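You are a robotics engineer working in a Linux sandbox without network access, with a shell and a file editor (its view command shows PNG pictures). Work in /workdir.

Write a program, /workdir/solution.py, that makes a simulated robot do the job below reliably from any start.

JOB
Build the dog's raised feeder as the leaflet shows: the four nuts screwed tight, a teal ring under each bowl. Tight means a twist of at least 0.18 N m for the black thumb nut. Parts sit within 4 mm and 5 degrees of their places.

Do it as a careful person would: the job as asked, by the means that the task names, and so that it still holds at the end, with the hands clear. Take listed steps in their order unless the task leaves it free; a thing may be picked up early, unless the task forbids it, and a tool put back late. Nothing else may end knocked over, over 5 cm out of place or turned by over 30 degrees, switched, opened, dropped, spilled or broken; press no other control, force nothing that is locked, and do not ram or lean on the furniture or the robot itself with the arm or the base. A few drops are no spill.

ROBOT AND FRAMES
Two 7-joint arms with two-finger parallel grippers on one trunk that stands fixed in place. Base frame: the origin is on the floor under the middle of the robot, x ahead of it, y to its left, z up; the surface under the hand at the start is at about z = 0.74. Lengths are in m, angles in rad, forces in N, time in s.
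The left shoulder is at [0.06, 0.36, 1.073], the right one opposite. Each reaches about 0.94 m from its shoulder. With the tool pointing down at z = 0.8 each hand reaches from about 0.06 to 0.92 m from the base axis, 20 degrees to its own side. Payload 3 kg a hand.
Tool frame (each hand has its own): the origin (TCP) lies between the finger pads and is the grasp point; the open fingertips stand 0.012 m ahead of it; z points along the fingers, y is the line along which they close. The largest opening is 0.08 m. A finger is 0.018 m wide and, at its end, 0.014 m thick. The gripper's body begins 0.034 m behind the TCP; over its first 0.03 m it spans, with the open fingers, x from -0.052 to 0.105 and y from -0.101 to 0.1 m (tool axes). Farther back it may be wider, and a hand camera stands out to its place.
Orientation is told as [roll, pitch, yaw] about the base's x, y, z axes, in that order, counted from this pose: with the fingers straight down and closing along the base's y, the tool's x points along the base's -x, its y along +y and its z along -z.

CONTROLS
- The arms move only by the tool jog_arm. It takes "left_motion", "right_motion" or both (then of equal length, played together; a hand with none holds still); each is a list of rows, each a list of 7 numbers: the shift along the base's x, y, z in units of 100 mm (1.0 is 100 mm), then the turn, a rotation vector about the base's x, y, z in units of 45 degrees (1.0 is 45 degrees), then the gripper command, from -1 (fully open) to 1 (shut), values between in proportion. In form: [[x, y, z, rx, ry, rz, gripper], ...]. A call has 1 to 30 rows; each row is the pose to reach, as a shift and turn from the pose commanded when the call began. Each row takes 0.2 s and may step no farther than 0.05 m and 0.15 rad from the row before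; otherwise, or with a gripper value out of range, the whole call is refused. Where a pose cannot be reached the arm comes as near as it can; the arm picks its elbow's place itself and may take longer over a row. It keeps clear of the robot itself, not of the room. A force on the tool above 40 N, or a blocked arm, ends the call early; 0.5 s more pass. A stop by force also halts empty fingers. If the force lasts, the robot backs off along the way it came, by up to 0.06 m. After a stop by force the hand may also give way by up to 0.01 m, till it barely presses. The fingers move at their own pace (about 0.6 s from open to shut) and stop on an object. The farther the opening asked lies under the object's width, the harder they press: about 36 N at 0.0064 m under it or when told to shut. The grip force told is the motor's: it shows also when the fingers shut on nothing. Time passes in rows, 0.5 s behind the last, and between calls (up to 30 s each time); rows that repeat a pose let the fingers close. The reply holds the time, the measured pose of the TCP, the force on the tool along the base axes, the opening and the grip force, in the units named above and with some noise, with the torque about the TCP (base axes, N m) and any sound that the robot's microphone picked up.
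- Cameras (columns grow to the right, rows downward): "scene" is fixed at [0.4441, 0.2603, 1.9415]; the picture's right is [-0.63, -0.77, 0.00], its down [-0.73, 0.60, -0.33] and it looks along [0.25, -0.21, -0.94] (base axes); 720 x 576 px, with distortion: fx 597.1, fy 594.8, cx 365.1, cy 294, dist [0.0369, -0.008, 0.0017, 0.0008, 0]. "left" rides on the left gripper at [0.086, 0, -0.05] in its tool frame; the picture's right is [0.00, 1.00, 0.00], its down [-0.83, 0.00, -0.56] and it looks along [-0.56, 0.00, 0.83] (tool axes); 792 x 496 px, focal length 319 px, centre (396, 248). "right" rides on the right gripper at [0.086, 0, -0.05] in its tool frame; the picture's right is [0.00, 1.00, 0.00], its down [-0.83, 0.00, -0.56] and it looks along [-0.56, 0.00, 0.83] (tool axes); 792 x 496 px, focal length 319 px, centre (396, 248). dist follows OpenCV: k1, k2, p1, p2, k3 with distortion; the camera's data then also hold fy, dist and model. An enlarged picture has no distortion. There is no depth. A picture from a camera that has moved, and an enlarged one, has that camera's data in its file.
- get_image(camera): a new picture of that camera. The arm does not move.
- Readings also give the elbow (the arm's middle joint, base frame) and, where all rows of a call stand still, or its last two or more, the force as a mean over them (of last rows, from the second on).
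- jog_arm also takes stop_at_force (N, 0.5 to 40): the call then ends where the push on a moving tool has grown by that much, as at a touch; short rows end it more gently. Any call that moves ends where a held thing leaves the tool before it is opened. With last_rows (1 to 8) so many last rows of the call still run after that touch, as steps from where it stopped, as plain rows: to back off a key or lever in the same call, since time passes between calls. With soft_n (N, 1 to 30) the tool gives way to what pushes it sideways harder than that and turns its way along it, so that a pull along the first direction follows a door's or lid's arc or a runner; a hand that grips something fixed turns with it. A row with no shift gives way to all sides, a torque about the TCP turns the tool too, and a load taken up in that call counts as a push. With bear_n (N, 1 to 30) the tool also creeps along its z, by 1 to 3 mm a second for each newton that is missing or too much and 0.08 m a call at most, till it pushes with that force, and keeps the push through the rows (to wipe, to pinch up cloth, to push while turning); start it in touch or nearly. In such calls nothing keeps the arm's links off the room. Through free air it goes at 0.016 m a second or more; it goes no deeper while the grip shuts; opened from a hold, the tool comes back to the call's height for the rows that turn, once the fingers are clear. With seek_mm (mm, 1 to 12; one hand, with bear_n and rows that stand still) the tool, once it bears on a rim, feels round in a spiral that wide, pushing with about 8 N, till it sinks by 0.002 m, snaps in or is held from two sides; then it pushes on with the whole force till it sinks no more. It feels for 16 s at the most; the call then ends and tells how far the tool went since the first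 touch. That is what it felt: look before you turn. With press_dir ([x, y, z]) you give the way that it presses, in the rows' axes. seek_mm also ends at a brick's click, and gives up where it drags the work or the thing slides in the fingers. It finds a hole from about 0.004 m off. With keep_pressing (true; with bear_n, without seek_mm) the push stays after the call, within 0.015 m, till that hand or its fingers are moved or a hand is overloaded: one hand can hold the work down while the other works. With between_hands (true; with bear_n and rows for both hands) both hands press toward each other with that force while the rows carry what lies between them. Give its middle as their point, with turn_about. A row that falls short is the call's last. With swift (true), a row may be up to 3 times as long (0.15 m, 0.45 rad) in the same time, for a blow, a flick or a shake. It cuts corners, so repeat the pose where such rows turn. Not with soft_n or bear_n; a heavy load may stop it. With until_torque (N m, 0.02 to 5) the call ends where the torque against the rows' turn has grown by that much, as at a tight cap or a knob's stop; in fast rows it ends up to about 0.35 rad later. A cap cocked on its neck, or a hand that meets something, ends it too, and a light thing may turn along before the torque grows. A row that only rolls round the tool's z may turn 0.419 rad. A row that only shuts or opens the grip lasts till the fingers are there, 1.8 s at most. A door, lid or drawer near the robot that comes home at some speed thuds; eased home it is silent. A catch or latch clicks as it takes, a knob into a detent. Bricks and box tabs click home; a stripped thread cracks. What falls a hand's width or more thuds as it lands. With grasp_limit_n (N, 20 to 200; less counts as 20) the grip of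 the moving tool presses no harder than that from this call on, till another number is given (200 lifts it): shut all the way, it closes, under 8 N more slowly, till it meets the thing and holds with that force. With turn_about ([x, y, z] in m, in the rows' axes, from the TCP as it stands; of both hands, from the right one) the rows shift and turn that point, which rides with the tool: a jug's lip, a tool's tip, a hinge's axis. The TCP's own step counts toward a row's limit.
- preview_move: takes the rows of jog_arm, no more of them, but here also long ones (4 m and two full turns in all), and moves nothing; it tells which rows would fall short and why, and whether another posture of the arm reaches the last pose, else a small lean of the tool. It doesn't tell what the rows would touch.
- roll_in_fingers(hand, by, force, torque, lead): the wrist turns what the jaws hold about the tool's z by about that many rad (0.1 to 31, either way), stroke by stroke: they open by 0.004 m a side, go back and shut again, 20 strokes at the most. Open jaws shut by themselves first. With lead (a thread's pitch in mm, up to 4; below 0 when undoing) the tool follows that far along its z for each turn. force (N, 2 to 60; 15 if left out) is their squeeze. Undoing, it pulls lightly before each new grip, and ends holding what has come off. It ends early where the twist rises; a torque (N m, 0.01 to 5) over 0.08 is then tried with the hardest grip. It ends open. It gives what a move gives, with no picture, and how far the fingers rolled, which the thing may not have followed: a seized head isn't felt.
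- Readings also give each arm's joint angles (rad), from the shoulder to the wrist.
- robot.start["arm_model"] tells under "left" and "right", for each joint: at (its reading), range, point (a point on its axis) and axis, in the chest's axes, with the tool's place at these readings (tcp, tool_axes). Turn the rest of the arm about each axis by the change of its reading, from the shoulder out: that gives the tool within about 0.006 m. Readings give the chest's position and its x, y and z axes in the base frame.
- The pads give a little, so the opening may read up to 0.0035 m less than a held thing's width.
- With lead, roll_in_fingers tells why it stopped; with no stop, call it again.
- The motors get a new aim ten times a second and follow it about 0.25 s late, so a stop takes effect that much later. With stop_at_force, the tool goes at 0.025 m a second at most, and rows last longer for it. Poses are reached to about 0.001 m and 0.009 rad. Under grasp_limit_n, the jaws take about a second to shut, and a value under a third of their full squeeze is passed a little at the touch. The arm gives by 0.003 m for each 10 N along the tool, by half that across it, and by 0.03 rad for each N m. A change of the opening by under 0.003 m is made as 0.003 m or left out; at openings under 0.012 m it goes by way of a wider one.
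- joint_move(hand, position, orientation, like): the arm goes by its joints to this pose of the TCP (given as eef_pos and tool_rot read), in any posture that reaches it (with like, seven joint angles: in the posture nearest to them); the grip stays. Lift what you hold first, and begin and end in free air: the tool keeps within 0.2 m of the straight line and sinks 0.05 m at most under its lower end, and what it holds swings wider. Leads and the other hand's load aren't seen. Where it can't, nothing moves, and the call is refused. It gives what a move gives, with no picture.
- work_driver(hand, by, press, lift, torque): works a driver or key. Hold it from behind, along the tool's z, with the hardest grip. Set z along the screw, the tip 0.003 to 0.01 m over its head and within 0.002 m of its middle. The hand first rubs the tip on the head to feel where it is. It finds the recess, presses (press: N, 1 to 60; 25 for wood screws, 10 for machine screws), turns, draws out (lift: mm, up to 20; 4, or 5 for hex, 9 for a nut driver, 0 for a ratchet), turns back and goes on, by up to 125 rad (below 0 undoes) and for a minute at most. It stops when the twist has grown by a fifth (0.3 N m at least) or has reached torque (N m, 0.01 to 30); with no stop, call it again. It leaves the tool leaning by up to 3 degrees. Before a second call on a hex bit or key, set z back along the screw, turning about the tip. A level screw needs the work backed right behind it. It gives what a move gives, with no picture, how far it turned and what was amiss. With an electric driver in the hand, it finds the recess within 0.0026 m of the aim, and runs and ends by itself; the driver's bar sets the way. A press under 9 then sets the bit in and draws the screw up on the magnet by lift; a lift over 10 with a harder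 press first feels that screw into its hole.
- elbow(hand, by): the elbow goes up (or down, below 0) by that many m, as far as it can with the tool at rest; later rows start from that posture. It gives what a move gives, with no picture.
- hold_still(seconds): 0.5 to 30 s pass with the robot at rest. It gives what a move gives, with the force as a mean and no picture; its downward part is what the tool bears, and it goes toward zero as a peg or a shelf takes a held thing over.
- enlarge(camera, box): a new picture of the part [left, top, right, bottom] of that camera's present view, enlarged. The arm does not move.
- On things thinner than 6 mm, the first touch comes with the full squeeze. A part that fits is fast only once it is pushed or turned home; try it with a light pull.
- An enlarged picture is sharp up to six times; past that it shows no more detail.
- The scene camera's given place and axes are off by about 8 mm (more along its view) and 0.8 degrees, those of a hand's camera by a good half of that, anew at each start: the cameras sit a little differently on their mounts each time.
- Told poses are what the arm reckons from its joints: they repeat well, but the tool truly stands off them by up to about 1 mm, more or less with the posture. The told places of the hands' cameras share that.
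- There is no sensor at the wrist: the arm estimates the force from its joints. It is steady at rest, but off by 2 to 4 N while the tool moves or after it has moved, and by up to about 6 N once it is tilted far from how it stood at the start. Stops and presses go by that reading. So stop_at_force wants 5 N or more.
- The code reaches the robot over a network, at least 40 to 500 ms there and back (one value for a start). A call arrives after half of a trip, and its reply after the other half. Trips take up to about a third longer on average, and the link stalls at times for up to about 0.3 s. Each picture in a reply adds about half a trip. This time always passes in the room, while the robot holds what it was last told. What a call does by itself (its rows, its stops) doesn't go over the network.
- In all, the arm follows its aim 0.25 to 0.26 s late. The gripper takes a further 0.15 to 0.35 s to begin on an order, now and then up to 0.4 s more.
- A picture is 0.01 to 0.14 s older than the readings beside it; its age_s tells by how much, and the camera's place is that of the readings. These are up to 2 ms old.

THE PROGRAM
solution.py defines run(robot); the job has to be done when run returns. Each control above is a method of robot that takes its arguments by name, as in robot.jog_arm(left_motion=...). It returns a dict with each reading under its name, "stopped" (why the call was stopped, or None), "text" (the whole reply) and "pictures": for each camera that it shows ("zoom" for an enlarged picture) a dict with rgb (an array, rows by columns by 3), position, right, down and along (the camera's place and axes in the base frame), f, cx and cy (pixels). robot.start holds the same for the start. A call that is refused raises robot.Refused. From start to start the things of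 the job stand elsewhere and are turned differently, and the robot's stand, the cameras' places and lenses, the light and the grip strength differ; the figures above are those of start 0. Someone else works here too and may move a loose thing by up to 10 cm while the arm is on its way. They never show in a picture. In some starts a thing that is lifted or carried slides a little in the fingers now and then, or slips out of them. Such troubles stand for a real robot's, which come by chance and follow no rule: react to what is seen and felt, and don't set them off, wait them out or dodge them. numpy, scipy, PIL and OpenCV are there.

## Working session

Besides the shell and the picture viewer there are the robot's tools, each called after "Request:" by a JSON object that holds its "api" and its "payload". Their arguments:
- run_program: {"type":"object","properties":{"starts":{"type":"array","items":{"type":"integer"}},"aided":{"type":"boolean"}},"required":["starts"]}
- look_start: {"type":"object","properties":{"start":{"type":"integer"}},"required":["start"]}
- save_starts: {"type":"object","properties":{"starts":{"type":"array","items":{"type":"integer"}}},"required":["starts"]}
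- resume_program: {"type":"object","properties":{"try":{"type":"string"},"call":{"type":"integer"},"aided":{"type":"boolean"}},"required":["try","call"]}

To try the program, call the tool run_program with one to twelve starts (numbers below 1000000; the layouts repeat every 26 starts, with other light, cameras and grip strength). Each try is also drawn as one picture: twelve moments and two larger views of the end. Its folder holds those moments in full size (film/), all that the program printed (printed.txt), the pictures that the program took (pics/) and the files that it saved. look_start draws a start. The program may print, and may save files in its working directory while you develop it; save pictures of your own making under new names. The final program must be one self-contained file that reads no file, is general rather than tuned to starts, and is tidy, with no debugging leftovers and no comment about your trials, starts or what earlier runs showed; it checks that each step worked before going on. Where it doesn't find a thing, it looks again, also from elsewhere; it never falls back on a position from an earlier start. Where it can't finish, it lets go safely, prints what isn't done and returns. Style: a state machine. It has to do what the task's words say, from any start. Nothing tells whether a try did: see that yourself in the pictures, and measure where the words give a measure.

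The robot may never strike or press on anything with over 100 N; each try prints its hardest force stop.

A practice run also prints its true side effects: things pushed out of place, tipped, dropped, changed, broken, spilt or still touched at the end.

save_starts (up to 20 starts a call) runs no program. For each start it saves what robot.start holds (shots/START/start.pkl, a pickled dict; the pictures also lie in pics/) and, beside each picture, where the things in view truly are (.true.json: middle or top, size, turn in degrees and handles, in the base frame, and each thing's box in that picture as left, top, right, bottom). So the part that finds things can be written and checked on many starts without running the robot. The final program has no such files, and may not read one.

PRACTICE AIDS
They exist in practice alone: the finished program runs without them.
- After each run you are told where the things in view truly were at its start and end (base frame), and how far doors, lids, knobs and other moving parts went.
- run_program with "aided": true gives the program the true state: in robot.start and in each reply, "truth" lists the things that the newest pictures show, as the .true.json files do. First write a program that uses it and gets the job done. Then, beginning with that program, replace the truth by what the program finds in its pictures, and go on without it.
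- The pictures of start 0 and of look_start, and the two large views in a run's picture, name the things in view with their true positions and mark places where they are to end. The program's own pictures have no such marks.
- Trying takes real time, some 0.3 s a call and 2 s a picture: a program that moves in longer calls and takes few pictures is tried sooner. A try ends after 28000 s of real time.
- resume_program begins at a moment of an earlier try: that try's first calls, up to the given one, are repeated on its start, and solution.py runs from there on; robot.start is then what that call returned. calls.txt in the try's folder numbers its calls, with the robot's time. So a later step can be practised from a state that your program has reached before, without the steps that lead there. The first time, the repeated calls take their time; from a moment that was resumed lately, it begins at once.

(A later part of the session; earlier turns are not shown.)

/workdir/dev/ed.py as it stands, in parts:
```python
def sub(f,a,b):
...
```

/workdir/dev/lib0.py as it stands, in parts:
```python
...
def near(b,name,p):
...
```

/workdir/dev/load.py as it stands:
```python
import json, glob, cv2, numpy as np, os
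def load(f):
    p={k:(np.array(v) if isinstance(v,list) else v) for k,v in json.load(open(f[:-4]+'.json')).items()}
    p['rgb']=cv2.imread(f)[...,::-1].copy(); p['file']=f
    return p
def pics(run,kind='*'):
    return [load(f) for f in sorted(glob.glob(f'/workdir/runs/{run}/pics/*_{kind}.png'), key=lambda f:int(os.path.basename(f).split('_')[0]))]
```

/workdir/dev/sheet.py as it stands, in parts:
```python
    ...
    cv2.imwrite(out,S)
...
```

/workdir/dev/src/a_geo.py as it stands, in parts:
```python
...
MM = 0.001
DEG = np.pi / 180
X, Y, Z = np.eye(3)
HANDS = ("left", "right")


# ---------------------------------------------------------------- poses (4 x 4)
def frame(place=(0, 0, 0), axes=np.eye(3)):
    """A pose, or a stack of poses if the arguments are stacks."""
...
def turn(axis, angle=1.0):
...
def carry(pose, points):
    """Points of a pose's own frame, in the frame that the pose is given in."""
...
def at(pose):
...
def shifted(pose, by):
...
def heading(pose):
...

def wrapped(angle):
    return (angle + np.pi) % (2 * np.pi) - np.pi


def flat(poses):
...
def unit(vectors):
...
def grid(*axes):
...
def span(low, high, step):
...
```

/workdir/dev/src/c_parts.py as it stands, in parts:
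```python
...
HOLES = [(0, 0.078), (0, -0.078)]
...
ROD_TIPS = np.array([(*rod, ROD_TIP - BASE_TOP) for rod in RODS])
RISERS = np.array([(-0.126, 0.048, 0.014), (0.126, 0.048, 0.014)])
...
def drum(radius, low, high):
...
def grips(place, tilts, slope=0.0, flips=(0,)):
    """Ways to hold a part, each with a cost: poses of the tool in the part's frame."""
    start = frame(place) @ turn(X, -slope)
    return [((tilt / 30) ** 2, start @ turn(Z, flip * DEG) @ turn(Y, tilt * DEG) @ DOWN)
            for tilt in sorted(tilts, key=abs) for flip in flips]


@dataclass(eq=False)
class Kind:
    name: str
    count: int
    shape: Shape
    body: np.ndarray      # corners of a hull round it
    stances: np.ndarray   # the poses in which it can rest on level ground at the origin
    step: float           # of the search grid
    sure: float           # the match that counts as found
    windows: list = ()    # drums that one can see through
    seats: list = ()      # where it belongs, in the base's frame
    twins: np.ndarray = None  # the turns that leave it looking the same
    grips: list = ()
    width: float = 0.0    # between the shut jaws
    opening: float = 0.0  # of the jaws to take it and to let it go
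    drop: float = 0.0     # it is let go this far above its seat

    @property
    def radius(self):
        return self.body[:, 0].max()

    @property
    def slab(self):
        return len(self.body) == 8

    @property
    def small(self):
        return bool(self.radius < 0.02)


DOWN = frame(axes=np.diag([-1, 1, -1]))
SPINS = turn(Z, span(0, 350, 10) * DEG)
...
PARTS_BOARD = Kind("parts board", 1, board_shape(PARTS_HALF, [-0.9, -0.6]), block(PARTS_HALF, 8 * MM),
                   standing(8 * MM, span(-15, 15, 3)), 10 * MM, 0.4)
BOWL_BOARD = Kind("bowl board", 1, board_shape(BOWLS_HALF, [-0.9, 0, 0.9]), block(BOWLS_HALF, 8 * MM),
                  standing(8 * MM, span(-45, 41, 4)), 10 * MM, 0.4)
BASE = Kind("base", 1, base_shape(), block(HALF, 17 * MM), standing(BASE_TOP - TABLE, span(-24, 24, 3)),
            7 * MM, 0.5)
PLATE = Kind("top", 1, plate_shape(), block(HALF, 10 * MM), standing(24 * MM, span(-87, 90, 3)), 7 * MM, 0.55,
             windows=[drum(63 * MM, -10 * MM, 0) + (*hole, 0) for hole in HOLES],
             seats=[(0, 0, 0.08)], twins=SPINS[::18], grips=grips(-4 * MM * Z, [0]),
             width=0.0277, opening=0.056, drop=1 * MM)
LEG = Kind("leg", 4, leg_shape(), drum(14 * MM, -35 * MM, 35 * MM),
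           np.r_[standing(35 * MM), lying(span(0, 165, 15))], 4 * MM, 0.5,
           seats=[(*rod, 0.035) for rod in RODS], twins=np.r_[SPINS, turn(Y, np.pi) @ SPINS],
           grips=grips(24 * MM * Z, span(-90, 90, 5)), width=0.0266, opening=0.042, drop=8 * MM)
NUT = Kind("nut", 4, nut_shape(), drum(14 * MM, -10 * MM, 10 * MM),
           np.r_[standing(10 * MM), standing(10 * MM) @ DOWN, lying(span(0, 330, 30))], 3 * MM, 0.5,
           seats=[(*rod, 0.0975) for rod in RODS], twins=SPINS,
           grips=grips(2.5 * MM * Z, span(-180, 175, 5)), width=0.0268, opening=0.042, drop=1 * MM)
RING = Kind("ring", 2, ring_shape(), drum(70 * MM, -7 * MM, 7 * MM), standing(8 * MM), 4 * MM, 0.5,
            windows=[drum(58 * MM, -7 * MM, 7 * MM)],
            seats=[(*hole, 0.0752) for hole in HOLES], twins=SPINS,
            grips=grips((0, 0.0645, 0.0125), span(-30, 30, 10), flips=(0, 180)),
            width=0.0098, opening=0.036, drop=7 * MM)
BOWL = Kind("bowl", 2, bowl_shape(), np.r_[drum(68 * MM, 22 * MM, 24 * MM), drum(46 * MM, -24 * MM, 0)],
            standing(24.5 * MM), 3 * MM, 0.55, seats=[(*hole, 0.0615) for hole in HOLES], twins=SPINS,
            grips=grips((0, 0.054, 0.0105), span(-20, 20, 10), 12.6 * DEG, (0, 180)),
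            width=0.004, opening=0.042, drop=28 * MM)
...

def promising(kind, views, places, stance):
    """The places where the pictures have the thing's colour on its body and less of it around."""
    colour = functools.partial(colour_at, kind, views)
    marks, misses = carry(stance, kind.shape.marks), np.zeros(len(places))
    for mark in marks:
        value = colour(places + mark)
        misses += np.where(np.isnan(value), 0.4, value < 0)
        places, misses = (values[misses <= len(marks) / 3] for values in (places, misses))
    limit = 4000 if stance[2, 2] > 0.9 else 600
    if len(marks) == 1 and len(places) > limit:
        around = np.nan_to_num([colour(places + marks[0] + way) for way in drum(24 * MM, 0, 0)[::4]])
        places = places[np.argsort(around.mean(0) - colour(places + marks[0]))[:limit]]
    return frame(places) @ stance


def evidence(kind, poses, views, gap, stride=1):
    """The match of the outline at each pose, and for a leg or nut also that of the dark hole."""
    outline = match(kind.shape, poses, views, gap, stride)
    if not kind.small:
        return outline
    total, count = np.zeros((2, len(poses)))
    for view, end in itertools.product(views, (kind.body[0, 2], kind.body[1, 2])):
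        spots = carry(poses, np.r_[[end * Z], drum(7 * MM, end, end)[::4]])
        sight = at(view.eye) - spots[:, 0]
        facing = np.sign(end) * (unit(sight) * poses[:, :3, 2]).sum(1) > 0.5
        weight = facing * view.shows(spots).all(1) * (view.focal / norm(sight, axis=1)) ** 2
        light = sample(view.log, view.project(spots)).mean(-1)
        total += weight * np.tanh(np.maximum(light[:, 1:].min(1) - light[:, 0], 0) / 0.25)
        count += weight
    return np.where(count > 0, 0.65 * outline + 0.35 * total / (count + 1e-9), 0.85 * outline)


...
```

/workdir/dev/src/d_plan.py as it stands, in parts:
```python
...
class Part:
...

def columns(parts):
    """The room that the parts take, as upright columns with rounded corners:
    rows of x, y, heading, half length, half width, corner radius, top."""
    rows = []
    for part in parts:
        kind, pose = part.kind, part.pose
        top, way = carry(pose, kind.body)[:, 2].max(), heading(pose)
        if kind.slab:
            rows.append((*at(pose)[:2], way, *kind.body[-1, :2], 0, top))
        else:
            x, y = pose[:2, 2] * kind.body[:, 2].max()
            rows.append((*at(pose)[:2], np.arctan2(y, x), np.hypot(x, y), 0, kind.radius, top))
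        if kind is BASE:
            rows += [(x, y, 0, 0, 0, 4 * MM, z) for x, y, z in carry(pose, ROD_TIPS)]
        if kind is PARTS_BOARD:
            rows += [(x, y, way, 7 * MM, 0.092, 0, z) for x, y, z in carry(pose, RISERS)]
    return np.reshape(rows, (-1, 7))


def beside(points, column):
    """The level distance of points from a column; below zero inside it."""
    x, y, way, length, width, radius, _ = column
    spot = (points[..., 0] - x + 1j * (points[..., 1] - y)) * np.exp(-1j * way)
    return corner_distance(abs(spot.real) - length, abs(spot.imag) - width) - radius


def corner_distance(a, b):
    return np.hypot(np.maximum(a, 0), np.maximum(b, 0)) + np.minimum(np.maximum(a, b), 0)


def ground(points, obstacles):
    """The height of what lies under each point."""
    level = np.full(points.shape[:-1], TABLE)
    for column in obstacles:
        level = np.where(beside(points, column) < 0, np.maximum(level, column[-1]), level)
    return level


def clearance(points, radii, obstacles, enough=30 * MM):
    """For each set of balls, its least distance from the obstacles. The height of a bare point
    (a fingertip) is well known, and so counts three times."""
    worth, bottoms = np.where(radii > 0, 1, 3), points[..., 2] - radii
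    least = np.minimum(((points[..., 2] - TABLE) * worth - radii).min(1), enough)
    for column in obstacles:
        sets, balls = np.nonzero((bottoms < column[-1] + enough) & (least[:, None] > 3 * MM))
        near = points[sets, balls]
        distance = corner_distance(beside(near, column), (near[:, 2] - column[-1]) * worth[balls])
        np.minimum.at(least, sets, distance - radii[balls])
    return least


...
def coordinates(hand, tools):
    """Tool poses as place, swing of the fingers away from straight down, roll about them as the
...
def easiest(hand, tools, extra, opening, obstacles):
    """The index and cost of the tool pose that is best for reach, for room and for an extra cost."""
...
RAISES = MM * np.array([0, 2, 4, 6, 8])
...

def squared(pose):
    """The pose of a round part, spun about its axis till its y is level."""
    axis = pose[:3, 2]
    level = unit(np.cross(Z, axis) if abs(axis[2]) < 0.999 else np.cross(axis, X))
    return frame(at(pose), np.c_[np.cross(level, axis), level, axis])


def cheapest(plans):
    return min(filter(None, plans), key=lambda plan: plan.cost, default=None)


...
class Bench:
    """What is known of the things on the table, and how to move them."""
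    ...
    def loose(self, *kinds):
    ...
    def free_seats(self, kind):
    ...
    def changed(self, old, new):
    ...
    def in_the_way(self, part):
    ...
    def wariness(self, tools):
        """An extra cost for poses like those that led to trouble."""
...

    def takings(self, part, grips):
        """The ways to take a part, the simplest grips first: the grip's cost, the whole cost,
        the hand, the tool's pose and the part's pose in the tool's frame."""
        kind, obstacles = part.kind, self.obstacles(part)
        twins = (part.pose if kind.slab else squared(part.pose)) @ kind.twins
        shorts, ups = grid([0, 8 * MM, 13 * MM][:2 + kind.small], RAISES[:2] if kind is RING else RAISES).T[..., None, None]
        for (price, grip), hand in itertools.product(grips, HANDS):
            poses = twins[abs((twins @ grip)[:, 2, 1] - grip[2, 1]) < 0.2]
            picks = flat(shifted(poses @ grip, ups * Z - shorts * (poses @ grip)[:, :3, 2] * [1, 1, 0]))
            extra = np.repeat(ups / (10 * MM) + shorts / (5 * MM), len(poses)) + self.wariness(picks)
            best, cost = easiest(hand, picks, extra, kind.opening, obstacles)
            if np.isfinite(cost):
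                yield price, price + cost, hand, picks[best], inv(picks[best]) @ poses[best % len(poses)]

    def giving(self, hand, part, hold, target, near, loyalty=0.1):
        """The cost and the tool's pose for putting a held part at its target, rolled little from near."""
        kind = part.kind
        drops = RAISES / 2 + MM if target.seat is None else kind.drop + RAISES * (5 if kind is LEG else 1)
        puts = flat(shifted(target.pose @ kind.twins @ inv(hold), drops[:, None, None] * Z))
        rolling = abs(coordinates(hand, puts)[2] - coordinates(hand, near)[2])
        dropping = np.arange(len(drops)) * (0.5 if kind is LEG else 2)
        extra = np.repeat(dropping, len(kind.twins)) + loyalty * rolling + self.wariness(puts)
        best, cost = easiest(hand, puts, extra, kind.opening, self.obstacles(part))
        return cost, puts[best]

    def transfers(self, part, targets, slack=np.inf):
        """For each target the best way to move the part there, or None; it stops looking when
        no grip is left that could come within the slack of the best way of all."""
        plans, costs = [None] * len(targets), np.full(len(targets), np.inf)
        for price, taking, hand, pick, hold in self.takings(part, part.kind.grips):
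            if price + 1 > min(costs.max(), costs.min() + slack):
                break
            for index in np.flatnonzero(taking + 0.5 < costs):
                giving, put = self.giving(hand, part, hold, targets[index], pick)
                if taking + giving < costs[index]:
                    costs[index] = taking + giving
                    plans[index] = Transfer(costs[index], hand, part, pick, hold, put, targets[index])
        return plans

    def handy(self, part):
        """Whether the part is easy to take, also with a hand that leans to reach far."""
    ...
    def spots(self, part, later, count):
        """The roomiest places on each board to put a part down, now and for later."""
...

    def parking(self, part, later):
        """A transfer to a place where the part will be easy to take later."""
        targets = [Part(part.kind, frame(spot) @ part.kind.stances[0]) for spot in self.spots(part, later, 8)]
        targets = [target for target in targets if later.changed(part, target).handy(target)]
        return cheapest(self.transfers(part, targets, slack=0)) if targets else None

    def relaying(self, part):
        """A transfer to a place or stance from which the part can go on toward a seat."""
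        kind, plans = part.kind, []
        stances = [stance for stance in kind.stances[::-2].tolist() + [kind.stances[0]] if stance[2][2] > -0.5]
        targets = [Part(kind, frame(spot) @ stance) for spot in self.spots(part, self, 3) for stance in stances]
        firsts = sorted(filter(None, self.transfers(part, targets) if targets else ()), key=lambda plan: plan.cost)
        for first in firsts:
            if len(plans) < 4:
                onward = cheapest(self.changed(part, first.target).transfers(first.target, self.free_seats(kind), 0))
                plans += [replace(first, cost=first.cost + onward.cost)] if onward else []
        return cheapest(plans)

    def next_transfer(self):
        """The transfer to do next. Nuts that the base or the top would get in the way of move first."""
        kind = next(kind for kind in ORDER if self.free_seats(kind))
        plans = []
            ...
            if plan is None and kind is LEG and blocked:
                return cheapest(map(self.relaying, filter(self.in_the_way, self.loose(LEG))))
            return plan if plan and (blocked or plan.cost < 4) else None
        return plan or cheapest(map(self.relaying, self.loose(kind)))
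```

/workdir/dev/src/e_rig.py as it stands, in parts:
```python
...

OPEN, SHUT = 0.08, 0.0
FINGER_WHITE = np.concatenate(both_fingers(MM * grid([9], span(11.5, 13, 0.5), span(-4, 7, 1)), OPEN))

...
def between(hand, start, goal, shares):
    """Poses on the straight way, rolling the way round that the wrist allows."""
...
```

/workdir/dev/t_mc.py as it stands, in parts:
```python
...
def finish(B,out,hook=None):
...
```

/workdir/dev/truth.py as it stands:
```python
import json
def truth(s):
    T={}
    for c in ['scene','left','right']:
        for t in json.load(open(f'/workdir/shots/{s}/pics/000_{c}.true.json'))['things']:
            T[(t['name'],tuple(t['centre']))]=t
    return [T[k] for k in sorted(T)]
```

View /workdir/start0/pics/000_scene.png

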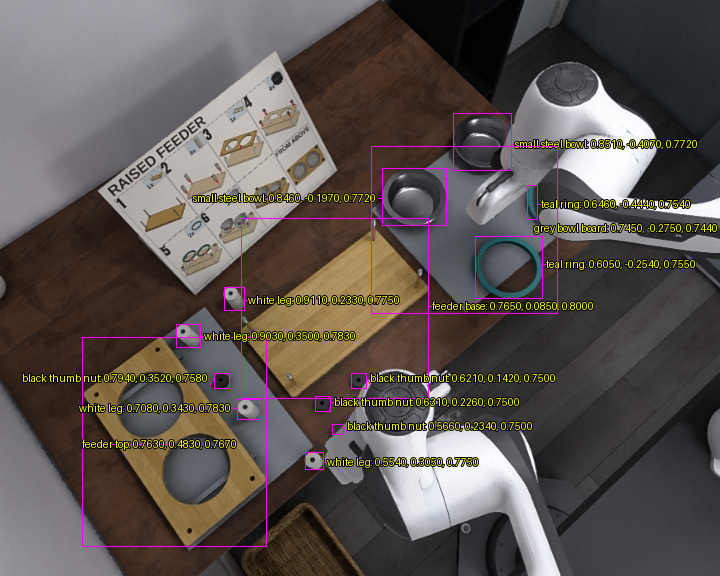

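```bash
cd /workdir/dev; cp -r src src_018; cat ed.py; cat > p1.py <<'EOF'
from ed import *
# ---- parts
sub('c_parts.py','''@dataclass(eq=False)
class Kind:''','''END_GRIP = [(12.0, turn(X, 90 * DEG))]  # by the two flat ends; only to lay a part elsewhere


@dataclass(eq=False)
class Kind:''')
sub('c_parts.py','''    windows: list = ()    # drums that one can see through
''','''    hollow: tuple = (0, -1)  # the distance of its round openings from the middle, and their radius
''')
sub('c_parts.py','''    @property
    def small(self):
        return bool(self.radius < 0.02)
''','''    @property
    def small(self):
        return bool(self.radius < 0.02)

    @property
    def windows(self):
        (offset, radius), heights = self.hollow, self.body[:2, 2]
        return [drum(radius, *heights) + y * Y for y in {-offset, offset} if radius > 0]

    def jaws(self, hold):
        """The width between the shut jaws with this hold, and their opening to take it and let it go."""
        more = np.ptp(self.body[:, 2]) - 2 * self.radius if abs(hold[1, 2]) > 0.7 else 0
        return self.width + more, min(self.opening + more, OPEN)
''')
sub('c_parts.py','''             windows=[drum(63 * MM, -10 * MM, 0) + (*hole, 0) for hole in HOLES],
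             seats=[(0, 0, 0.08)],''','''             hollow=(0.078, 63 * MM), seats=[(0, 0, 0.08)],''')
sub('c_parts.py','''            windows=[drum(58 * MM, -7 * MM, 7 * MM)],
            seats=''','''            hollow=(0, 58 * MM), seats=''')
sub('c_parts.py','span(-90, 90, 5)), width','span(-90, 90, 5)) + END_GRIP, width')
sub('c_parts.py','grips=grips(2.5 * MM * Z, span(-180, 175, 5)), width','grips=grips(2.5 * MM * Z, span(-180, 175, 5)) + END_GRIP, width')
sub('c_parts.py','''    return [((tilt / 30) ** 2, start''','''    return [(min((tilt / 30) ** 2, 10), start''')
sub('a_geo.py','''HANDS = ("left", "right")
''','''HANDS = ("left", "right")
OPEN, SHUT = 0.08, 0.0
''')
sub('e_rig.py','''OPEN, SHUT = 0.08, 0.0
''','')
between('c_parts.py','def promising','def evidence','''def promising(kind, views, places, stance):
    """The places where the pictures have the thing's colour on its body and less of it around."""
    colour = functools.partial(colour_at, kind, views)
    marks, misses = carry(stance, kind.shape.marks), np.zeros(len(places))
    for mark in marks:
        value = colour(places + mark)
        misses += np.where(np.isnan(value), 0.4, value < 0)
        places, misses = (values[misses <= len(marks) / 3] for values in (places, misses))
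    limit = 4000 if stance[2, 2] > 0.9 else 600
    if kind.small and len(places) > limit:
        core = np.outer([-1, 0, 1], stance[:3, 2]) * (kind.body[1, 2] - 8 * MM) + at(stance)
        ways = carry(turn(Z, heading(squared(stance) @ turn(Y, 45 * DEG))), drum(1, 0, 0)[::4])
        border = core[(ways @ core.T + 1e-6 * np.array([0, 1, 0])).argmax(1)] + 24 * MM * ways
        inside, around = (np.nan_to_num([colour(places + spot) for spot in spots]).mean(0) for spots in (core, border))
        places = places[np.argsort(around - inside)[:limit]]
    return frame(places) @ stance


''')
# ---- planner
between('d_plan.py','def columns','def corner_distance','''def columns(parts):
    """The room that the parts take, as upright columns with rounded corners: rows of x, y, heading,
    half length, half width, corner radius, the offset and the radius of openings, top."""
    rows, solid = [], Kind.hollow
    for part in parts:
        kind, pose = part.kind, part.pose
        top, way = carry(pose, kind.body)[:, 2].max(), heading(pose)
        if kind.slab:
            rows.append((*at(pose)[:2], way, *kind.body[-1, :2], 0, *kind.hollow, top))
        else:
            x, y = pose[:2, 2] * kind.body[:, 2].max()
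            rows.append((*at(pose)[:2], np.arctan2(y, x), np.hypot(x, y), 0, kind.radius, *kind.hollow, top))
        if kind is BASE:
            rows += [(x, y, 0, 0, 0, 4 * MM, *solid, z) for x, y, z in carry(pose, ROD_TIPS)]
        if kind is PARTS_BOARD:
            rows += [(x, y, way, 7 * MM, 0.092, 0, *solid, z) for x, y, z in carry(pose, RISERS)]
    return np.reshape(rows, (-1, 9))


def beside(points, column, hollow=False):
    """The level distance of points from a column, with its openings or without; below zero inside it."""
    x, y, way, length, width, radius, offset, opening, _ = column
    spot = (points[..., 0] - x + 1j * (points[..., 1] - y)) * np.exp(-1j * way)
    distance = corner_distance(abs(spot.real) - length, abs(spot.imag) - width) - radius
    if hollow and opening > 0:
        return np.maximum(distance, opening - np.hypot(spot.real, abs(spot.imag) - offset))
    return distance


''')
sub('d_plan.py','np.where(beside(points, column) < 0,','np.where(beside(points, column, True) < 0,')
sub('d_plan.py','corner_distance(beside(near, column), (near','corner_distance(beside(near, column, True), (near')
between('d_plan.py','def squared','def cheapest','')
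sub('a_geo.py','''def wrapped(angle):''','''def squared(pose):
    """The pose of a round part, spun about its axis till its y is level."""
    axis = pose[:3, 2]
    level = unit(np.cross(Z, axis) if abs(axis[2]) < 0.999 else np.cross(axis, X))
    return frame(at(pose), np.c_[np.cross(level, axis), level, axis])


def wrapped(angle):''')
sub('d_plan.py','''    @property
    def onto_rods(self):''','''    @property
    def opening(self):
        return self.part.kind.jaws(self.hold)[1]

    @property
    def onto_rods(self):''')
between('d_plan.py','    def takings','    def transfers','''    def takings(self, part, grips):
        """The ways to take a part, the simplest grips first: the grip's cost, the whole cost,
        the hand, the tool's pose and the part's pose in the tool's frame."""
        kind, obstacles = part.kind, self.obstacles(part)
        twins = (part.pose if kind.slab else squared(part.pose)) @ kind.twins
        shorts, ups = grid([0, 8 * MM, 13 * MM][:2 + kind.small], RAISES[:2] if kind is RING else RAISES).T[..., None, None]
        for (price, grip), hand in itertools.product(grips, HANDS):
            poses = twins[abs((twins @ grip)[:, 2, 1]) < 0.42]
            if not len(poses):
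                continue
            picks = flat(shifted(poses @ grip, ups * Z - shorts * (poses @ grip)[:, :3, 2] * [1, 1, 0]))
            extra = np.repeat(ups / (10 * MM) + shorts / (5 * MM), len(poses)) + self.wariness(picks)
            best, cost = easiest(hand, picks, extra, kind.jaws(inv(grip))[1], obstacles)
            if np.isfinite(cost):
                yield price, price + cost, hand, picks[best], inv(picks[best]) @ poses[best % len(poses)]

    def giving(self, hand, part, hold, target, near, loyalty=0.1):
        """The cost and the tool's pose for putting a held part at its target, rolled little from near.
        A nut that is only put aside may be let go on a slant: it tips into its stance."""
        kind, aside = part.kind, target.seat is None
        drops = RAISES / 2 + MM if aside else kind.drop + RAISES * (5 if kind is LEG else 1)
        steps, slants = grid(range(len(drops)), [0, -1, 1] if aside and kind is NUT else [0]).T
        puts = target.pose @ kind.twins @ inv(hold) @ turn(Y, slants * 20 * DEG)[:, None]
        puts = flat(shifted(puts, (drops[steps] + 2.5 * MM * abs(slants))[:, None, None] * Z))
        rolling = abs(coordinates(hand, puts)[2] - coordinates(hand, near)[2])
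        dropping = steps * (0.5 if kind is LEG else 2) + 5 * abs(slants)
        extra = np.repeat(dropping, len(kind.twins)) + loyalty * rolling + self.wariness(puts)
        best, cost = easiest(hand, puts, extra, kind.jaws(hold)[1], self.obstacles(part))
        return cost, puts[best]

''')
between('d_plan.py','    def parking','    def next_transfer','''    def parking(self, part, later):
        """A transfer that stands a leg or nut where it will be easy to take later. If there is none,
        one that lays it there such that it can be stood up next."""
        kind = part.kind
        stands = [Part(kind, frame(spot) @ kind.stances[0]) for spot in self.spots(part, later, 8)]
        stands = [stand for stand in stands if later.changed(part, stand).handy(stand)]
        plan = cheapest(self.transfers(part, stands, slack=0))
        if plan or not stands:
            return plan
        obstacles, plans = self.obstacles(part), []
        for stand, stance in itertools.product(stands, kind.stances[abs(kind.stances[:, 2, 2]) < 0.5][::2]):
            laid = Part(kind, frame(at(stand.pose) - at(kind.stances[0])) @ stance)
            roomy = ground(carry(laid.pose, 1.2 * kind.body), obstacles).max() < at(laid.pose)[2] - 10 * MM
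            first = cheapest(self.transfers(part, [laid])) if roomy and len(plans) < 4 else None
            onward = first and cheapest(self.changed(part, laid).transfers(laid, self.free_seats(kind) + [stand], 0))
            plans += [replace(first, cost=first.cost + onward.cost)] if onward else []
        return cheapest(plans)

''')
sub('d_plan.py','if price + 1 > min(costs.max(), costs.min() + slack):','if not targets or price + 1 > min(costs.max(), costs.min() + slack):')
sub('d_plan.py','''                return cheapest(map(self.relaying, filter(self.in_the_way, self.loose(LEG))))''','''                return cheapest(self.parking(leg, self) for leg in self.loose(LEG) if self.in_the_way(leg))''')
sub('d_plan.py','''        return plan or cheapest(map(self.relaying, self.loose(kind)))''','''        return plan or cheapest(self.parking(part, self) for part in self.loose(kind) if kind.small)''')
EOF
python p1.py; cat mc_d.txt | cut -c1-250 | head -45; cat t_seq.py
```

```text
def sub(f,a,b):
    f='/workdir/dev/src/'+f if not f.startswith('z_') else '/workdir/dev/'+f
    s=open(f).read(); assert s.count(a)==1,(f,a,s.count(a)); open(f,'w').write(s.replace(a,b))
def between(f,a,b,new):
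    f='/workdir/dev/src/'+f
    s=open(f).read(); i=s.index(a); j=s.index(b,i) if b else len(s); open(f,'w').write(s[:i]+new+s[j:])
0 1 nut [ 0.721 -0.342  0.758] -> [ 727.8 -324.   758. ] yaw 107.64 lean 180.00 base [0.727 0.085 0.761] seated 7 Ln2:2 STUCK [ 727.8 -324.   758. ] yaw 107.64 lean 180.00
1 2 nut [0.608 0.177 0.75 ] -> [594.3 188.5 750. ] yaw -134.78 lean 180.00 base [0.765 0.085 0.761] seated 0 Ll2:2 LnP:2 Ll0:3 Ll1:2 DRAW38 Ll3:3 Lt0:1 Ln0:2 Ln2:2 Ln1:2 STUCK [594.3 188.5 750. ] yaw -134.78 lean 180.00
2 2 nut [0.643 0.3   0.758] -> [655.5 281.6 758. ] yaw 3.59 lean 180.00 base [0.744 0.035 0.761] seated 5 Ln0:2 Ln1:4 Ln2:3 STUCK [655.5 281.6 758. ] yaw 3.59 lean 180.00
2 4 nut [0.709 0.305 0.758] -> [703.8 294.9 758. ] yaw 71.72 lean 180.00 base [0.744 0.035 0.761] seated 6 Ln1:4 Ln2:3 STUCK [703.8 294.9 758. ] yaw 71.72 lean 180.00
3 4 nut [0.739 0.398 0.758] -> [726.9 385.9 762. ] yaw 143.97 lean 90.00 base [0.705 0.135 0.761] seated 7 Ln3:4 STUCK [726.9 385.9 762. ] yaw 143.97 lean 90.00
4 0 nut [0.629 0.139 0.75 ] -> [659.9 346.6 758. ] yaw 95.32 lean 180.00 base [0.765 0.085 0.761] seated 1 Ll2:2 Ll1:3 DRAW38 Ll3:4 Lt0:1 Ln0:2 Ln2:2 Ln1:4 STUCK [659.9 346.6 758. ] yaw 95.32 lean 180.00
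4 1 nut [0.622 0.332 0.758] -> [619.  270.8 750. ] yaw -141.79 lean 180.00 base [0.727 0.085 0.761] seated 6 Ln2:2 Ln1:2 STUCK [619.  270.8 750. ] yaw -141.79 lean 180.00
4 2 nut [0.621 0.219 0.75 ] -> [610.2 261.8 754. ] yaw 39.60 lean 90.00 base [0.765 0.085 0.761] seated 0 LnP:2 Ll0:2 LnP:2 Ll2:2 Ll1:3 DRAW38 Ll3:4 Lt0:1 Ln2:2 Ln0:2 Ln1:2 STUCK [610.2 261.8 754. ] yaw 39.60 lean 90.00
6 1 nut [0.929 0.22  0.75 ] -> [918.6 242.6 754. ] yaw 41.28 lean 90.00 base [0.727 0.085 0.761] seated 4 Lt0:1 Ln0:2 Ln2:2 Rn3:5 STUCK [918.6 242.6 754. ] yaw 41.28 lean 90.00
8 3 nut [0.607 0.246 0.75 ] -> [585.5 214.2 754. ] yaw 109.02 lean 90.00 base [0.765 0.085 0.761] seated 0 RnP:2 Ll0:2 Ll2:3 Ll1:2 DRAW38 Ll3:3 LnP:9 Lt0:1 Rn2:2 Rn3:2 Ln1:3 STUCK [585.5 214.2 754. ] yaw 109.02 lean 90.00
8 4 nut [0.607 0.246 0.75 ] -> [587.2 235.6 750. ] yaw -0.96 lean 180.00 base [0.765 0.085 0.761] seated 0 Ll0:2 Ll2:3 Ll1:2 DRAW38 Ll3:3 LnP:9 Lt0:1 Rn2:2 Ln1:3 Rn3:3 STUCK [587.2 235.6 750. ] yaw -0.96 lean 180.00
8 5 nut [0.914 0.312 0.758] -> [868.3 255.  750. ] yaw -166.52 lean 180.00 base [0.727 0.085 0.761] seated 7 Rn3:3 STUCK [868.3 255.  750. ] yaw -166.52 lean 180.00
9 1 nut [0.572 0.253 0.75 ] -> [581.1 205.6 754. ] yaw -47.72 lean 90.00 base [0.727 0.085 0.761] seated 8 STUCK [581.1 205.6 754. ] yaw -47.72 lean 90.00
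9 4 nut [ 0.739 -0.323  0.758] -> [ 742.9 -257.2  762. ] yaw -21.55 lean 90.00 base [0.727 0.085 0.761] seated 6 Ln1:2 Ln2:3 STUCK [ 742.9 -257.2  762. ] yaw -21.55 lean 90.00
10 0 nut [0.629 0.172 0.75 ] -> [619.6 117.5 750. ] yaw -62.06 lean 180.00 base [0.765 0.085 0.761] seated 0 Ll0:2 Rl3:3 Ll1:3 Ll2:4 DRAW38!! Lt0:1 Ln2:2 Ln0:2 Rn3:3 STUCK [619.6 117.5 750. ] yaw -62.06 lean 180.00
10 3 nut [0.629 0.172 0.75 ] -> [630.4 108.1 754. ] yaw -62.71 lean 90.00 base [0.765 0.085 0.761] seated 0 Ll0:2 Rl3:3 Ll1:3 Ll2:4 DRAW38!! Lt0:1 Ln2:2 Ln0:2 Rn3:3 STUCK [630.4 108.1 754. ] yaw -62.71 lean 90.00
11 4 nut [ 0.745 -0.323  0.758] -> [ 737.2 -304.   758. ] yaw 152.06 lean 180.00 base [0.727 0.085 0.761] seated 5 Ln0:2 Ln1:3 Rn2:6 STUCK [ 737.2 -304.   758. ] yaw 152.06 lean 180.00
12 0 nut [0.941 0.289 0.75 ] -> [928.6 360.6 754. ] yaw 107.32 lean 90.00 base [0.705 0.185 0.761] seated 4 Lt0:1 Rn2:2 Ln0:2 Ln1:2 STUCK [928.6 360.6 754. ] yaw 107.32 lean 90.00
12 3 nut [0.609 0.116 0.75 ] -> [586.4  76.6 754. ] yaw -95.22 lean 90.00 base [0.765 0.185 0.761] seated 0 RnP:2 Ll0:2 Ll2:2 LnP:2 Ll1:2 Ll3:3 DRAW59 LnP:12 Lt0:1 Ln0:2 Ln1:2 Rn2:2 STUCK [586.4  76.6 754. ] yaw -95.22 lean 90.00
13 2 nut [0.56  0.075 0.75 ] -> [585.9  44.9 754. ] yaw -70.36 lean 90.00 base [0.727 0.085 0.761] seated 5 Ln2:2 Ln0:2 Rn3:4 STUCK [585.9  44.9 754. ] yaw -70.36 lean 90.00
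14 3 nut [0.751 0.359 0.758] -> [679.2 314.  758. ] yaw -156.09 lean 180.00 base [0.727 0.085 0.761] seated 6 Ln0:2 Ln1:3 STUCK [679.2 314.  758. ] yaw -156.09 lean 180.00
14 5 nut [0.659 0.163 0.75 ] -> [680.1  -2.4 754. ] yaw 64.83 lean 90.00 base [0.815 0.085 0.761] seated 0 Ll0:2 Ll2:2 Rl3:3 Ll1:6 DRAW88!! Lt0:1 Ln0:3 Ln2:2 Ln1:3 STUCK [680.1  -2.4 754. ] yaw 64.83 lean 90.00
15 1 leg [0.582 0.17  0.775] -> [577.5 196.1 754. ] yaw -36.93 lean 90.00 base [0.765 0.085 0.761] seated 0 Ll0:2 Ll1:3 Ll2:4 DRAW38 STUCK [577.5 196.1 754. ] yaw -36.93 lean 90.00
15 4 nut [0.591 0.238 0.75 ] -> [574.8 229.7 754. ] yaw 105.34 lean 90.00 base [0.727 0.085 0.761] seated 8 STUCK [574.8 229.7 754. ] yaw 105.34 lean 90.00
17 0 nut [0.592 0.134 0.75 ] -> [610.6 108.5 754. ] yaw 32.86 lean 90.00 base [0.727 0.085 0.761] seated 8 STUCK [610.6 108.5 754. ] yaw 32.86 lean 90.00
17 4 nut [0.844 0.356 0.758] -> [798.2 315.1 758. ] yaw 172.37 lean 180.00 base [0.727 0.085 0.761] seated 6 Rn2:3 Rn3:3 STUCK [798.2 315.1 758. ] yaw 172.37 lean 180.00
19 3 nut [0.549 0.302 0.753] -> [611.   13.9 750. ] yaw 140.43 lean 180.00 base [0.727 0.085 0.761] seated 8 STUCK [611.   13.9 750. ] yaw 140.43 lean 180.00
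20 4 nut [0.925 0.256 0.75 ] -> [919.9 263.1 750. ] yaw -171.60 lean 180.00 base [0.705 0.185 0.761] seated 3 Rl2:12 Lt0:1 Ln0:2 Ln2:2 Ln1:2 STUCK [919.9 263.1 750. ] yaw -171.60 lean 180.00
21 2 nut [0.555 0.292 0.75 ] -> [618.2 305.3 758. ] yaw -107.65 lean 180.00 base [0.727 0.085 0.761] seated 6 Ln0:2 Rn3:4 STUCK [618.2 305.3 758. ] yaw -107.65 lean 180.00
21 5 nut [0.609 0.151 0.75 ] -> [633. -58. 754.] yaw 49.89 lean 90.00 base [0.765 0.085 0.761] seated 0 RnP:2 Ll2:2 Ll0:2 Ll1:3 Rl3:4 DRAW38!! Lt0:1 Rn2:2 Ln0:2 Rn3:4 STUCK [633. -58. 754.] yaw 49.89 lean 90.00
22 2 leg [0.933 0.301 0.783] -> [878.6 220.7 754. ] yaw 112.43 lean 90.00 base [0.727 0.085 0.761] seated 3 STUCK [878.6 220.7 754. ] yaw 112.43 lean 90.00
22 5 nut [0.637 0.091 0.75 ] -> [656.5 155.8 750. ] yaw 142.22 lean 180.00 base [0.765 0.085 0.761] seated 2 Ll1:4 Ll3:5 DRAW38!! Lt0:1 Ln2:2 Ln0:2 Rn3:5 STUCK [656.5 155.8 750. ] yaw 142.22 lean 180.00
23 2 nut [0.556 0.448 0.75 ] -> [568.7 430.8 750. ] yaw 113.57 lean 180.00 base [0.705 0.185 0.761] seated 5 Ln2:2 Ln1:2 Ln0:2 STUCK [568.7 430.8 750. ] yaw 113.57 lean 180.00
23 4 nut [0.636 0.458 0.758] -> [639.3 458.3 762. ] yaw -176.74 lean 90.00 base [0.705 0.185 0.761] seated 7 Ln0:2 STUCK [639.3 458.3 762. ] yaw -176.74 lean 90.00
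23 5 nut [0.598 0.211 0.75 ] -> [569.5 222.4 750. ] yaw -38.45 lean 180.00 base [0.765 0.185 0.761] seated 2 Ll1:2 Ll3:3 DRAW59 Lt0:1 Ln2:2 Ln1:2 Ln0:2 STUCK [569.5 222.4 750. ] yaw -38.45 lean 180.00
25 1 nut [0.889 0.358 0.758] -> [839.3 284.5 750. ] yaw 82.30 lean 180.00 base [0.727 0.085 0.761] seated 8 STUCK [839.3 284.5 750. ] yaw 82.30 lean 180.00
25 4 nut [0.918 0.323 0.758] -> [866.2 324.  762. ] yaw 158.15 lean 90.00 base [0.727 0.085 0.761] seated 4 Lt0:1 Ln1:2 Ln0:2 Rn2:2 STUCK [866.2 324.  762. ] yaw 158.15 lean 90.00
done d 37 of 156
from core import *
import time, sys
from multiprocessing import Pool
def one(s):
    B=Bench(world(s)); out=[]; t0=time.time(); worst=0
    for step in range(30):
        if not any(B.free_seats(k) for k in ORDER): break
        t=time.time(); p=B.next_transfer(); worst=max(worst,time.time()-t)
        if p is None:
            if B.shortfall():
                out.append('DRAW%d%s'%(B.shortfall()*1e3,'!!' if any(map(B.in_the_way,B.loose(LEG,NUT))) else '')); B.move_base(B.drawn_base().pose); continue
            out.append('STUCK '+' '.join(show(q.pose) for q in B.loose(next(k for k in ORDER if B.free_seats(k))))); break
        tilt=lambda T:np.arccos(min(1,-T[2,2]))/DEG
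        out.append('%s%s%s:%.0f/%.0f'%(p.hand[0].upper(),{'top':'t'}.get(p.part.kind.name,p.part.kind.name[0]),'P' if p.target.seat is None else p.target.seat,p.cost,tilt(p.put)))
        B=B.changed(p.part,p.target)
    return '%d %.0fs/%.0fs '%(s,time.time()-t0,worst)+' '.join(out)
if __name__=='__main__':
    L=[int(a) for a in sys.argv[1:]] or range(26)
    for l in Pool(2).imap(one,L): print(l,flush=True)
```

```bash
cd /workdir/dev; export OMP_NUM_THREADS=1 OPENBLAS_NUM_THREADS=1; cat > t_stuck.py <<'EOF'
# the planner on pickled benches
from core import *
import t_mc, sys, time
from multiprocessing import Pool
KN={k.name:k for k in (BASE,PLATE,LEG,NUT,RING,BOWL,PARTS_BOARD,BOWL_BOARD)}
def bench(f): return Bench([Part(KN[n],p,s) for n,p,s in pickle.load(open(f,'rb'))])
def one(f):
    t_mc.STOP=lambda B:not B.free_seats(NUT); out=[]; t=time.time(); ok=t_mc.finish(bench(f),out)
    return '%s %s %.0fs %s'%(f,'ok' if ok else 'BAD',time.time()-t,' '.join(out))
if __name__=='__main__':
    for l in Pool(2).imap(one,sys.argv[1:]): print(l,flush=True)
EOF
sed -i "s/'P' if p.target.seat is None else/('P' if lean(p.target.pose)<.1 else 'Y') if p.target.seat is None else/" t_mc.py; timeout 570 python t_stuck.py $(ls -v mc/*.pkl)
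```

```text
mc/d0_1.pkl ok 79s Ln2:2 RnY:51 Rn3:13
mc/d1_2.pkl ok 422s Ll2:2 LnP:2 Ll0:3 Ll1:2 DRAW38 Ll3:3 RnY:49 RnP:18 Lt0:1 Ln0:2 Ln2:2 Ln1:2 Rn3:2
mc/d2_2.pkl ok 28s Ln0:2 Ln1:4 Ln2:3 LnY:44 Ln3:6
mc/d2_4.pkl ok 23s Ln1:4 Ln2:3 LnY:44 Ln3:6
mc/d3_4.pkl ok 5s Ln3:4 LnY:20 Ln0:6
mc/d4_0.pkl ok 285s Ll2:2 Ll1:3 DRAW38 Ll3:4 Lt0:1 Ln0:2 Ln2:2 Ln1:4 LnY:38 Ln3:6
mc/d4_1.pkl BAD 42s Ln2:2 Ln1:2 STUCK [619.  270.8 750. ] yaw -141.79 lean 180.00
```

```bash
cd /workdir/dev; pgrep -af python; sed -n 195,345p src/d_plan.py
```

```text
    def seat(self, kind, number):
        return Part(kind, self.base.pose @ frame(kind.seats[number]), number)

    def free_seats(self, kind):
        taken = [part.seat for part in self.seated(kind)]
        return [self.seat(kind, number) for number in range(kind.count) if number not in taken]

    def nut_to_screw(self):
        """A nut that has just been put on; once all are on, each that is not yet tight in turn."""
        due = [nut for nut in self.seated(NUT) if not nut.tight and not (nut.tries and self.free_seats(NUT))]
        return min(due, key=lambda nut: nut.tries, default=None)

    def obstacles(self, without=None):
        return columns([part for part in self.parts if part is not without])

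    def changed(self, old, new):
        return Bench([part for part in self.parts if part is not old] + [new], self.spoiled)

    def move_base(self, pose):
        change = pose @ inv(self.base.pose)
        for part in [self.base, *self.seated(*ORDER)]:
            part.pose = change @ part.pose

    def shortfall(self):
        """How far the base has to come nearer for a hand to stand upright over each rod."""
        tips = carry(self.base.pose, ROD_TIPS)
        limits = [x + np.sqrt(np.maximum(UPRIGHT_REACH ** 2 - (tips[:, 1] - y) ** 2, 0))
                  for x, y, _ in SHOULDERS.values()]
        distance = (tips[:, 0] - np.max(limits, 0)).max()
        return distance if distance > 6 * MM else 0.0

    def drawn_base(self):
        return Part(BASE, shifted(self.base.pose, -self.shortfall() * X))

    def in_the_way(self, part):
        return beside(carry(part.pose, part.kind.body), columns([self.drawn_base()])[0]).min() < 8 * MM

    def with_top_on(self):
        """The bench as it will be when the base is near and carries the legs and the top."""
        later = Bench(self.loose(PARTS_BOARD, BOWL_BOARD, NUT, RING, BOWL) + [self.drawn_base()])
        later.parts += [seat for kind in (LEG, PLATE, NUT) for seat in later.free_seats(kind)]
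        return later

    def wariness(self, tools):
        """An extra cost for poses like those that led to trouble."""
        return sum(4.0 * (norm(at(tools) - at(bad), axis=1) < 0.02) * (norm(tools - bad, axis=(1, 2)) < 0.3)
                   for bad in self.spoiled)

    def takings(self, part, grips):
        """The ways to take a part, the simplest grips first: the grip's cost, the whole cost,
        the hand, the tool's pose and the part's pose in the tool's frame."""
        kind, obstacles = part.kind, self.obstacles(part)
        twins = (part.pose if kind.slab else squared(part.pose)) @ kind.twins
        shorts, ups = grid([0, 8 * MM, 13 * MM][:2 + kind.small], RAISES[:2] if kind is RING else RAISES).T[..., None, None]
        for (price, grip), hand in itertools.product(grips, HANDS):
            poses = twins[abs((twins @ grip)[:, 2, 1]) < 0.42]
            if not len(poses):
                continue
            picks = flat(shifted(poses @ grip, ups * Z - shorts * (poses @ grip)[:, :3, 2] * [1, 1, 0]))
            extra = np.repeat(ups / (10 * MM) + shorts / (5 * MM), len(poses)) + self.wariness(picks)
            best, cost = easiest(hand, picks, extra, kind.jaws(inv(grip))[1], obstacles)
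            if np.isfinite(cost):
                yield price, price + cost, hand, picks[best], inv(picks[best]) @ poses[best % len(poses)]

    def giving(self, hand, part, hold, target, near, loyalty=0.1):
        """The cost and the tool's pose for putting a held part at its target, rolled little from near.
        A nut that is only put aside may be let go on a slant: it tips into its stance."""
        kind, aside = part.kind, target.seat is None
        drops = RAISES / 2 + MM if aside else kind.drop + RAISES * (5 if kind is LEG else 1)
        steps, slants = grid(range(len(drops)), [0, -1, 1] if aside and kind is NUT else [0]).T
        puts = target.pose @ kind.twins @ inv(hold) @ turn(Y, slants * 20 * DEG)[:, None]
        puts = flat(shifted(puts, (drops[steps] + 2.5 * MM * abs(slants))[:, None, None] * Z))
        rolling = abs(coordinates(hand, puts)[2] - coordinates(hand, near)[2])
        dropping = steps * (0.5 if kind is LEG else 2) + 5 * abs(slants)
        extra = np.repeat(dropping, len(kind.twins)) + loyalty * rolling + self.wariness(puts)
        best, cost = easiest(hand, puts, extra, kind.jaws(hold)[1], self.obstacles(part))
        return cost, puts[best]

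    def transfers(self, part, targets, slack=np.inf):
        """For each target the best way to move the part there, or None; it stops looking when
        no grip is left that could come within the slack of the best way of all."""
        plans, costs = [None] * len(targets), np.full(len(targets), np.inf)
        for price, taking, hand, pick, hold in self.takings(part, part.kind.grips):
            if not targets or price + 1 > min(costs.max(), costs.min() + slack):
                break
            for index in np.flatnonzero(taking + 0.5 < costs):
                giving, put = self.giving(hand, part, hold, targets[index], pick)
                if taking + giving < costs[index]:
                    costs[index] = taking + giving
                    plans[index] = Transfer(costs[index], hand, part, pick, hold, put, targets[index])
        return plans

    def handy(self, part):
        """Whether the part is easy to take, also with a hand that leans to reach far."""
        leaning = [grip for grip in part.kind.grips if np.isclose(grip[0], 1)]
        return any(cost < 4.5 for _, cost, *_ in self.takings(part, leaning))

    def mounting(self, kind):
        """The easiest transfer of the best pairing of loose parts and free seats."""
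        seats = self.free_seats(kind)
        table = [self.transfers(part, seats) for part in self.loose(kind)]
        pairings = ([plans[seat] for plans, seat in zip(table, order)]
                    for order in itertools.permutations(range(len(seats)), len(table)))
        return cheapest(min(pairings, key=lambda plans: sum(min(p.cost, 50) if p else 60 for p in plans)))

    def spots(self, part, later, count):
        """The roomiest places on each board to put a part down, now and for later."""
        things, found = np.r_[self.obstacles(part), later.obstacles(part)], []
        for board in self.loose(PARTS_BOARD, BOWL_BOARD):
            inner = board.kind.body[-1, :2] - 0.7 * part.kind.radius - 12 * MM
            points = carry(board.pose, grid(*(span(-half, half, 6 * MM) for half in inner), [0]))
            room = np.min([beside(points, thing) - 0.5 * (thing[-1] - BOARD) - part.kind.radius
                           for thing in things if thing[-1] > BOARD + 4 * MM], 0)
            merit = np.minimum(room, 25 * MM) - 0.05 * abs(points[:, 0] - 0.68)
            for _ in range(count):
                best = np.where(room > 0, merit, -1).argmax()
                found += [points[best]] * bool(room[best] > 0)
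                room[norm(points - points[best], axis=1) < 30 * MM] = 0
        return found

    def parking(self, part, later):
        """A transfer that stands a leg or nut where it will be easy to take later. If there is none,
        one that lays it there such that it can be stood up next."""
        kind = part.kind
        stands = [Part(kind, frame(spot) @ kind.stances[0]) for spot in self.spots(part, later, 8)]
        stands = [stand for stand in stands if later.changed(part, stand).handy(stand)]
        plan = cheapest(self.transfers(part, stands, slack=0))
        if plan or not stands:
            return plan
        obstacles, plans = self.obstacles(part), []
        for stand, stance in itertools.product(stands, kind.stances[abs(kind.stances[:, 2, 2]) < 0.5][::2]):
            laid = Part(kind, frame(at(stand.pose) - at(kind.stances[0])) @ stance)
            roomy = ground(carry(laid.pose, 1.2 * kind.body), obstacles).max() < at(laid.pose)[2] - 10 * MM
            first = cheapest(self.transfers(part, [laid])) if roomy and len(plans) < 4 else None
            onward = first and cheapest(self.changed(part, laid).transfers(laid, self.free_seats(kind) + [stand], 0))
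            plans += [replace(first, cost=first.cost + onward.cost)] if onward else []
        return cheapest(plans)

    def next_transfer(self):
        """The transfer to do next. Nuts that the base or the top would get in the way of move first."""
        kind = next(kind for kind in ORDER if self.free_seats(kind))
        plans = []
        if kind in (LEG, PLATE):
            later = self.with_top_on()
            plans = [self.parking(nut, later) for nut in self.loose(NUT) if not later.handy(nut)]
        if kind is not PLATE or not any(plans) and not self.shortfall():
            plans.append(self.mounting(kind))
        plan = cheapest(plans)
        if self.shortfall() and kind in (LEG, PLATE):
            blocked = any(map(self.in_the_way, self.loose(LEG, NUT)))
            if plan is None and kind is LEG and blocked:
```

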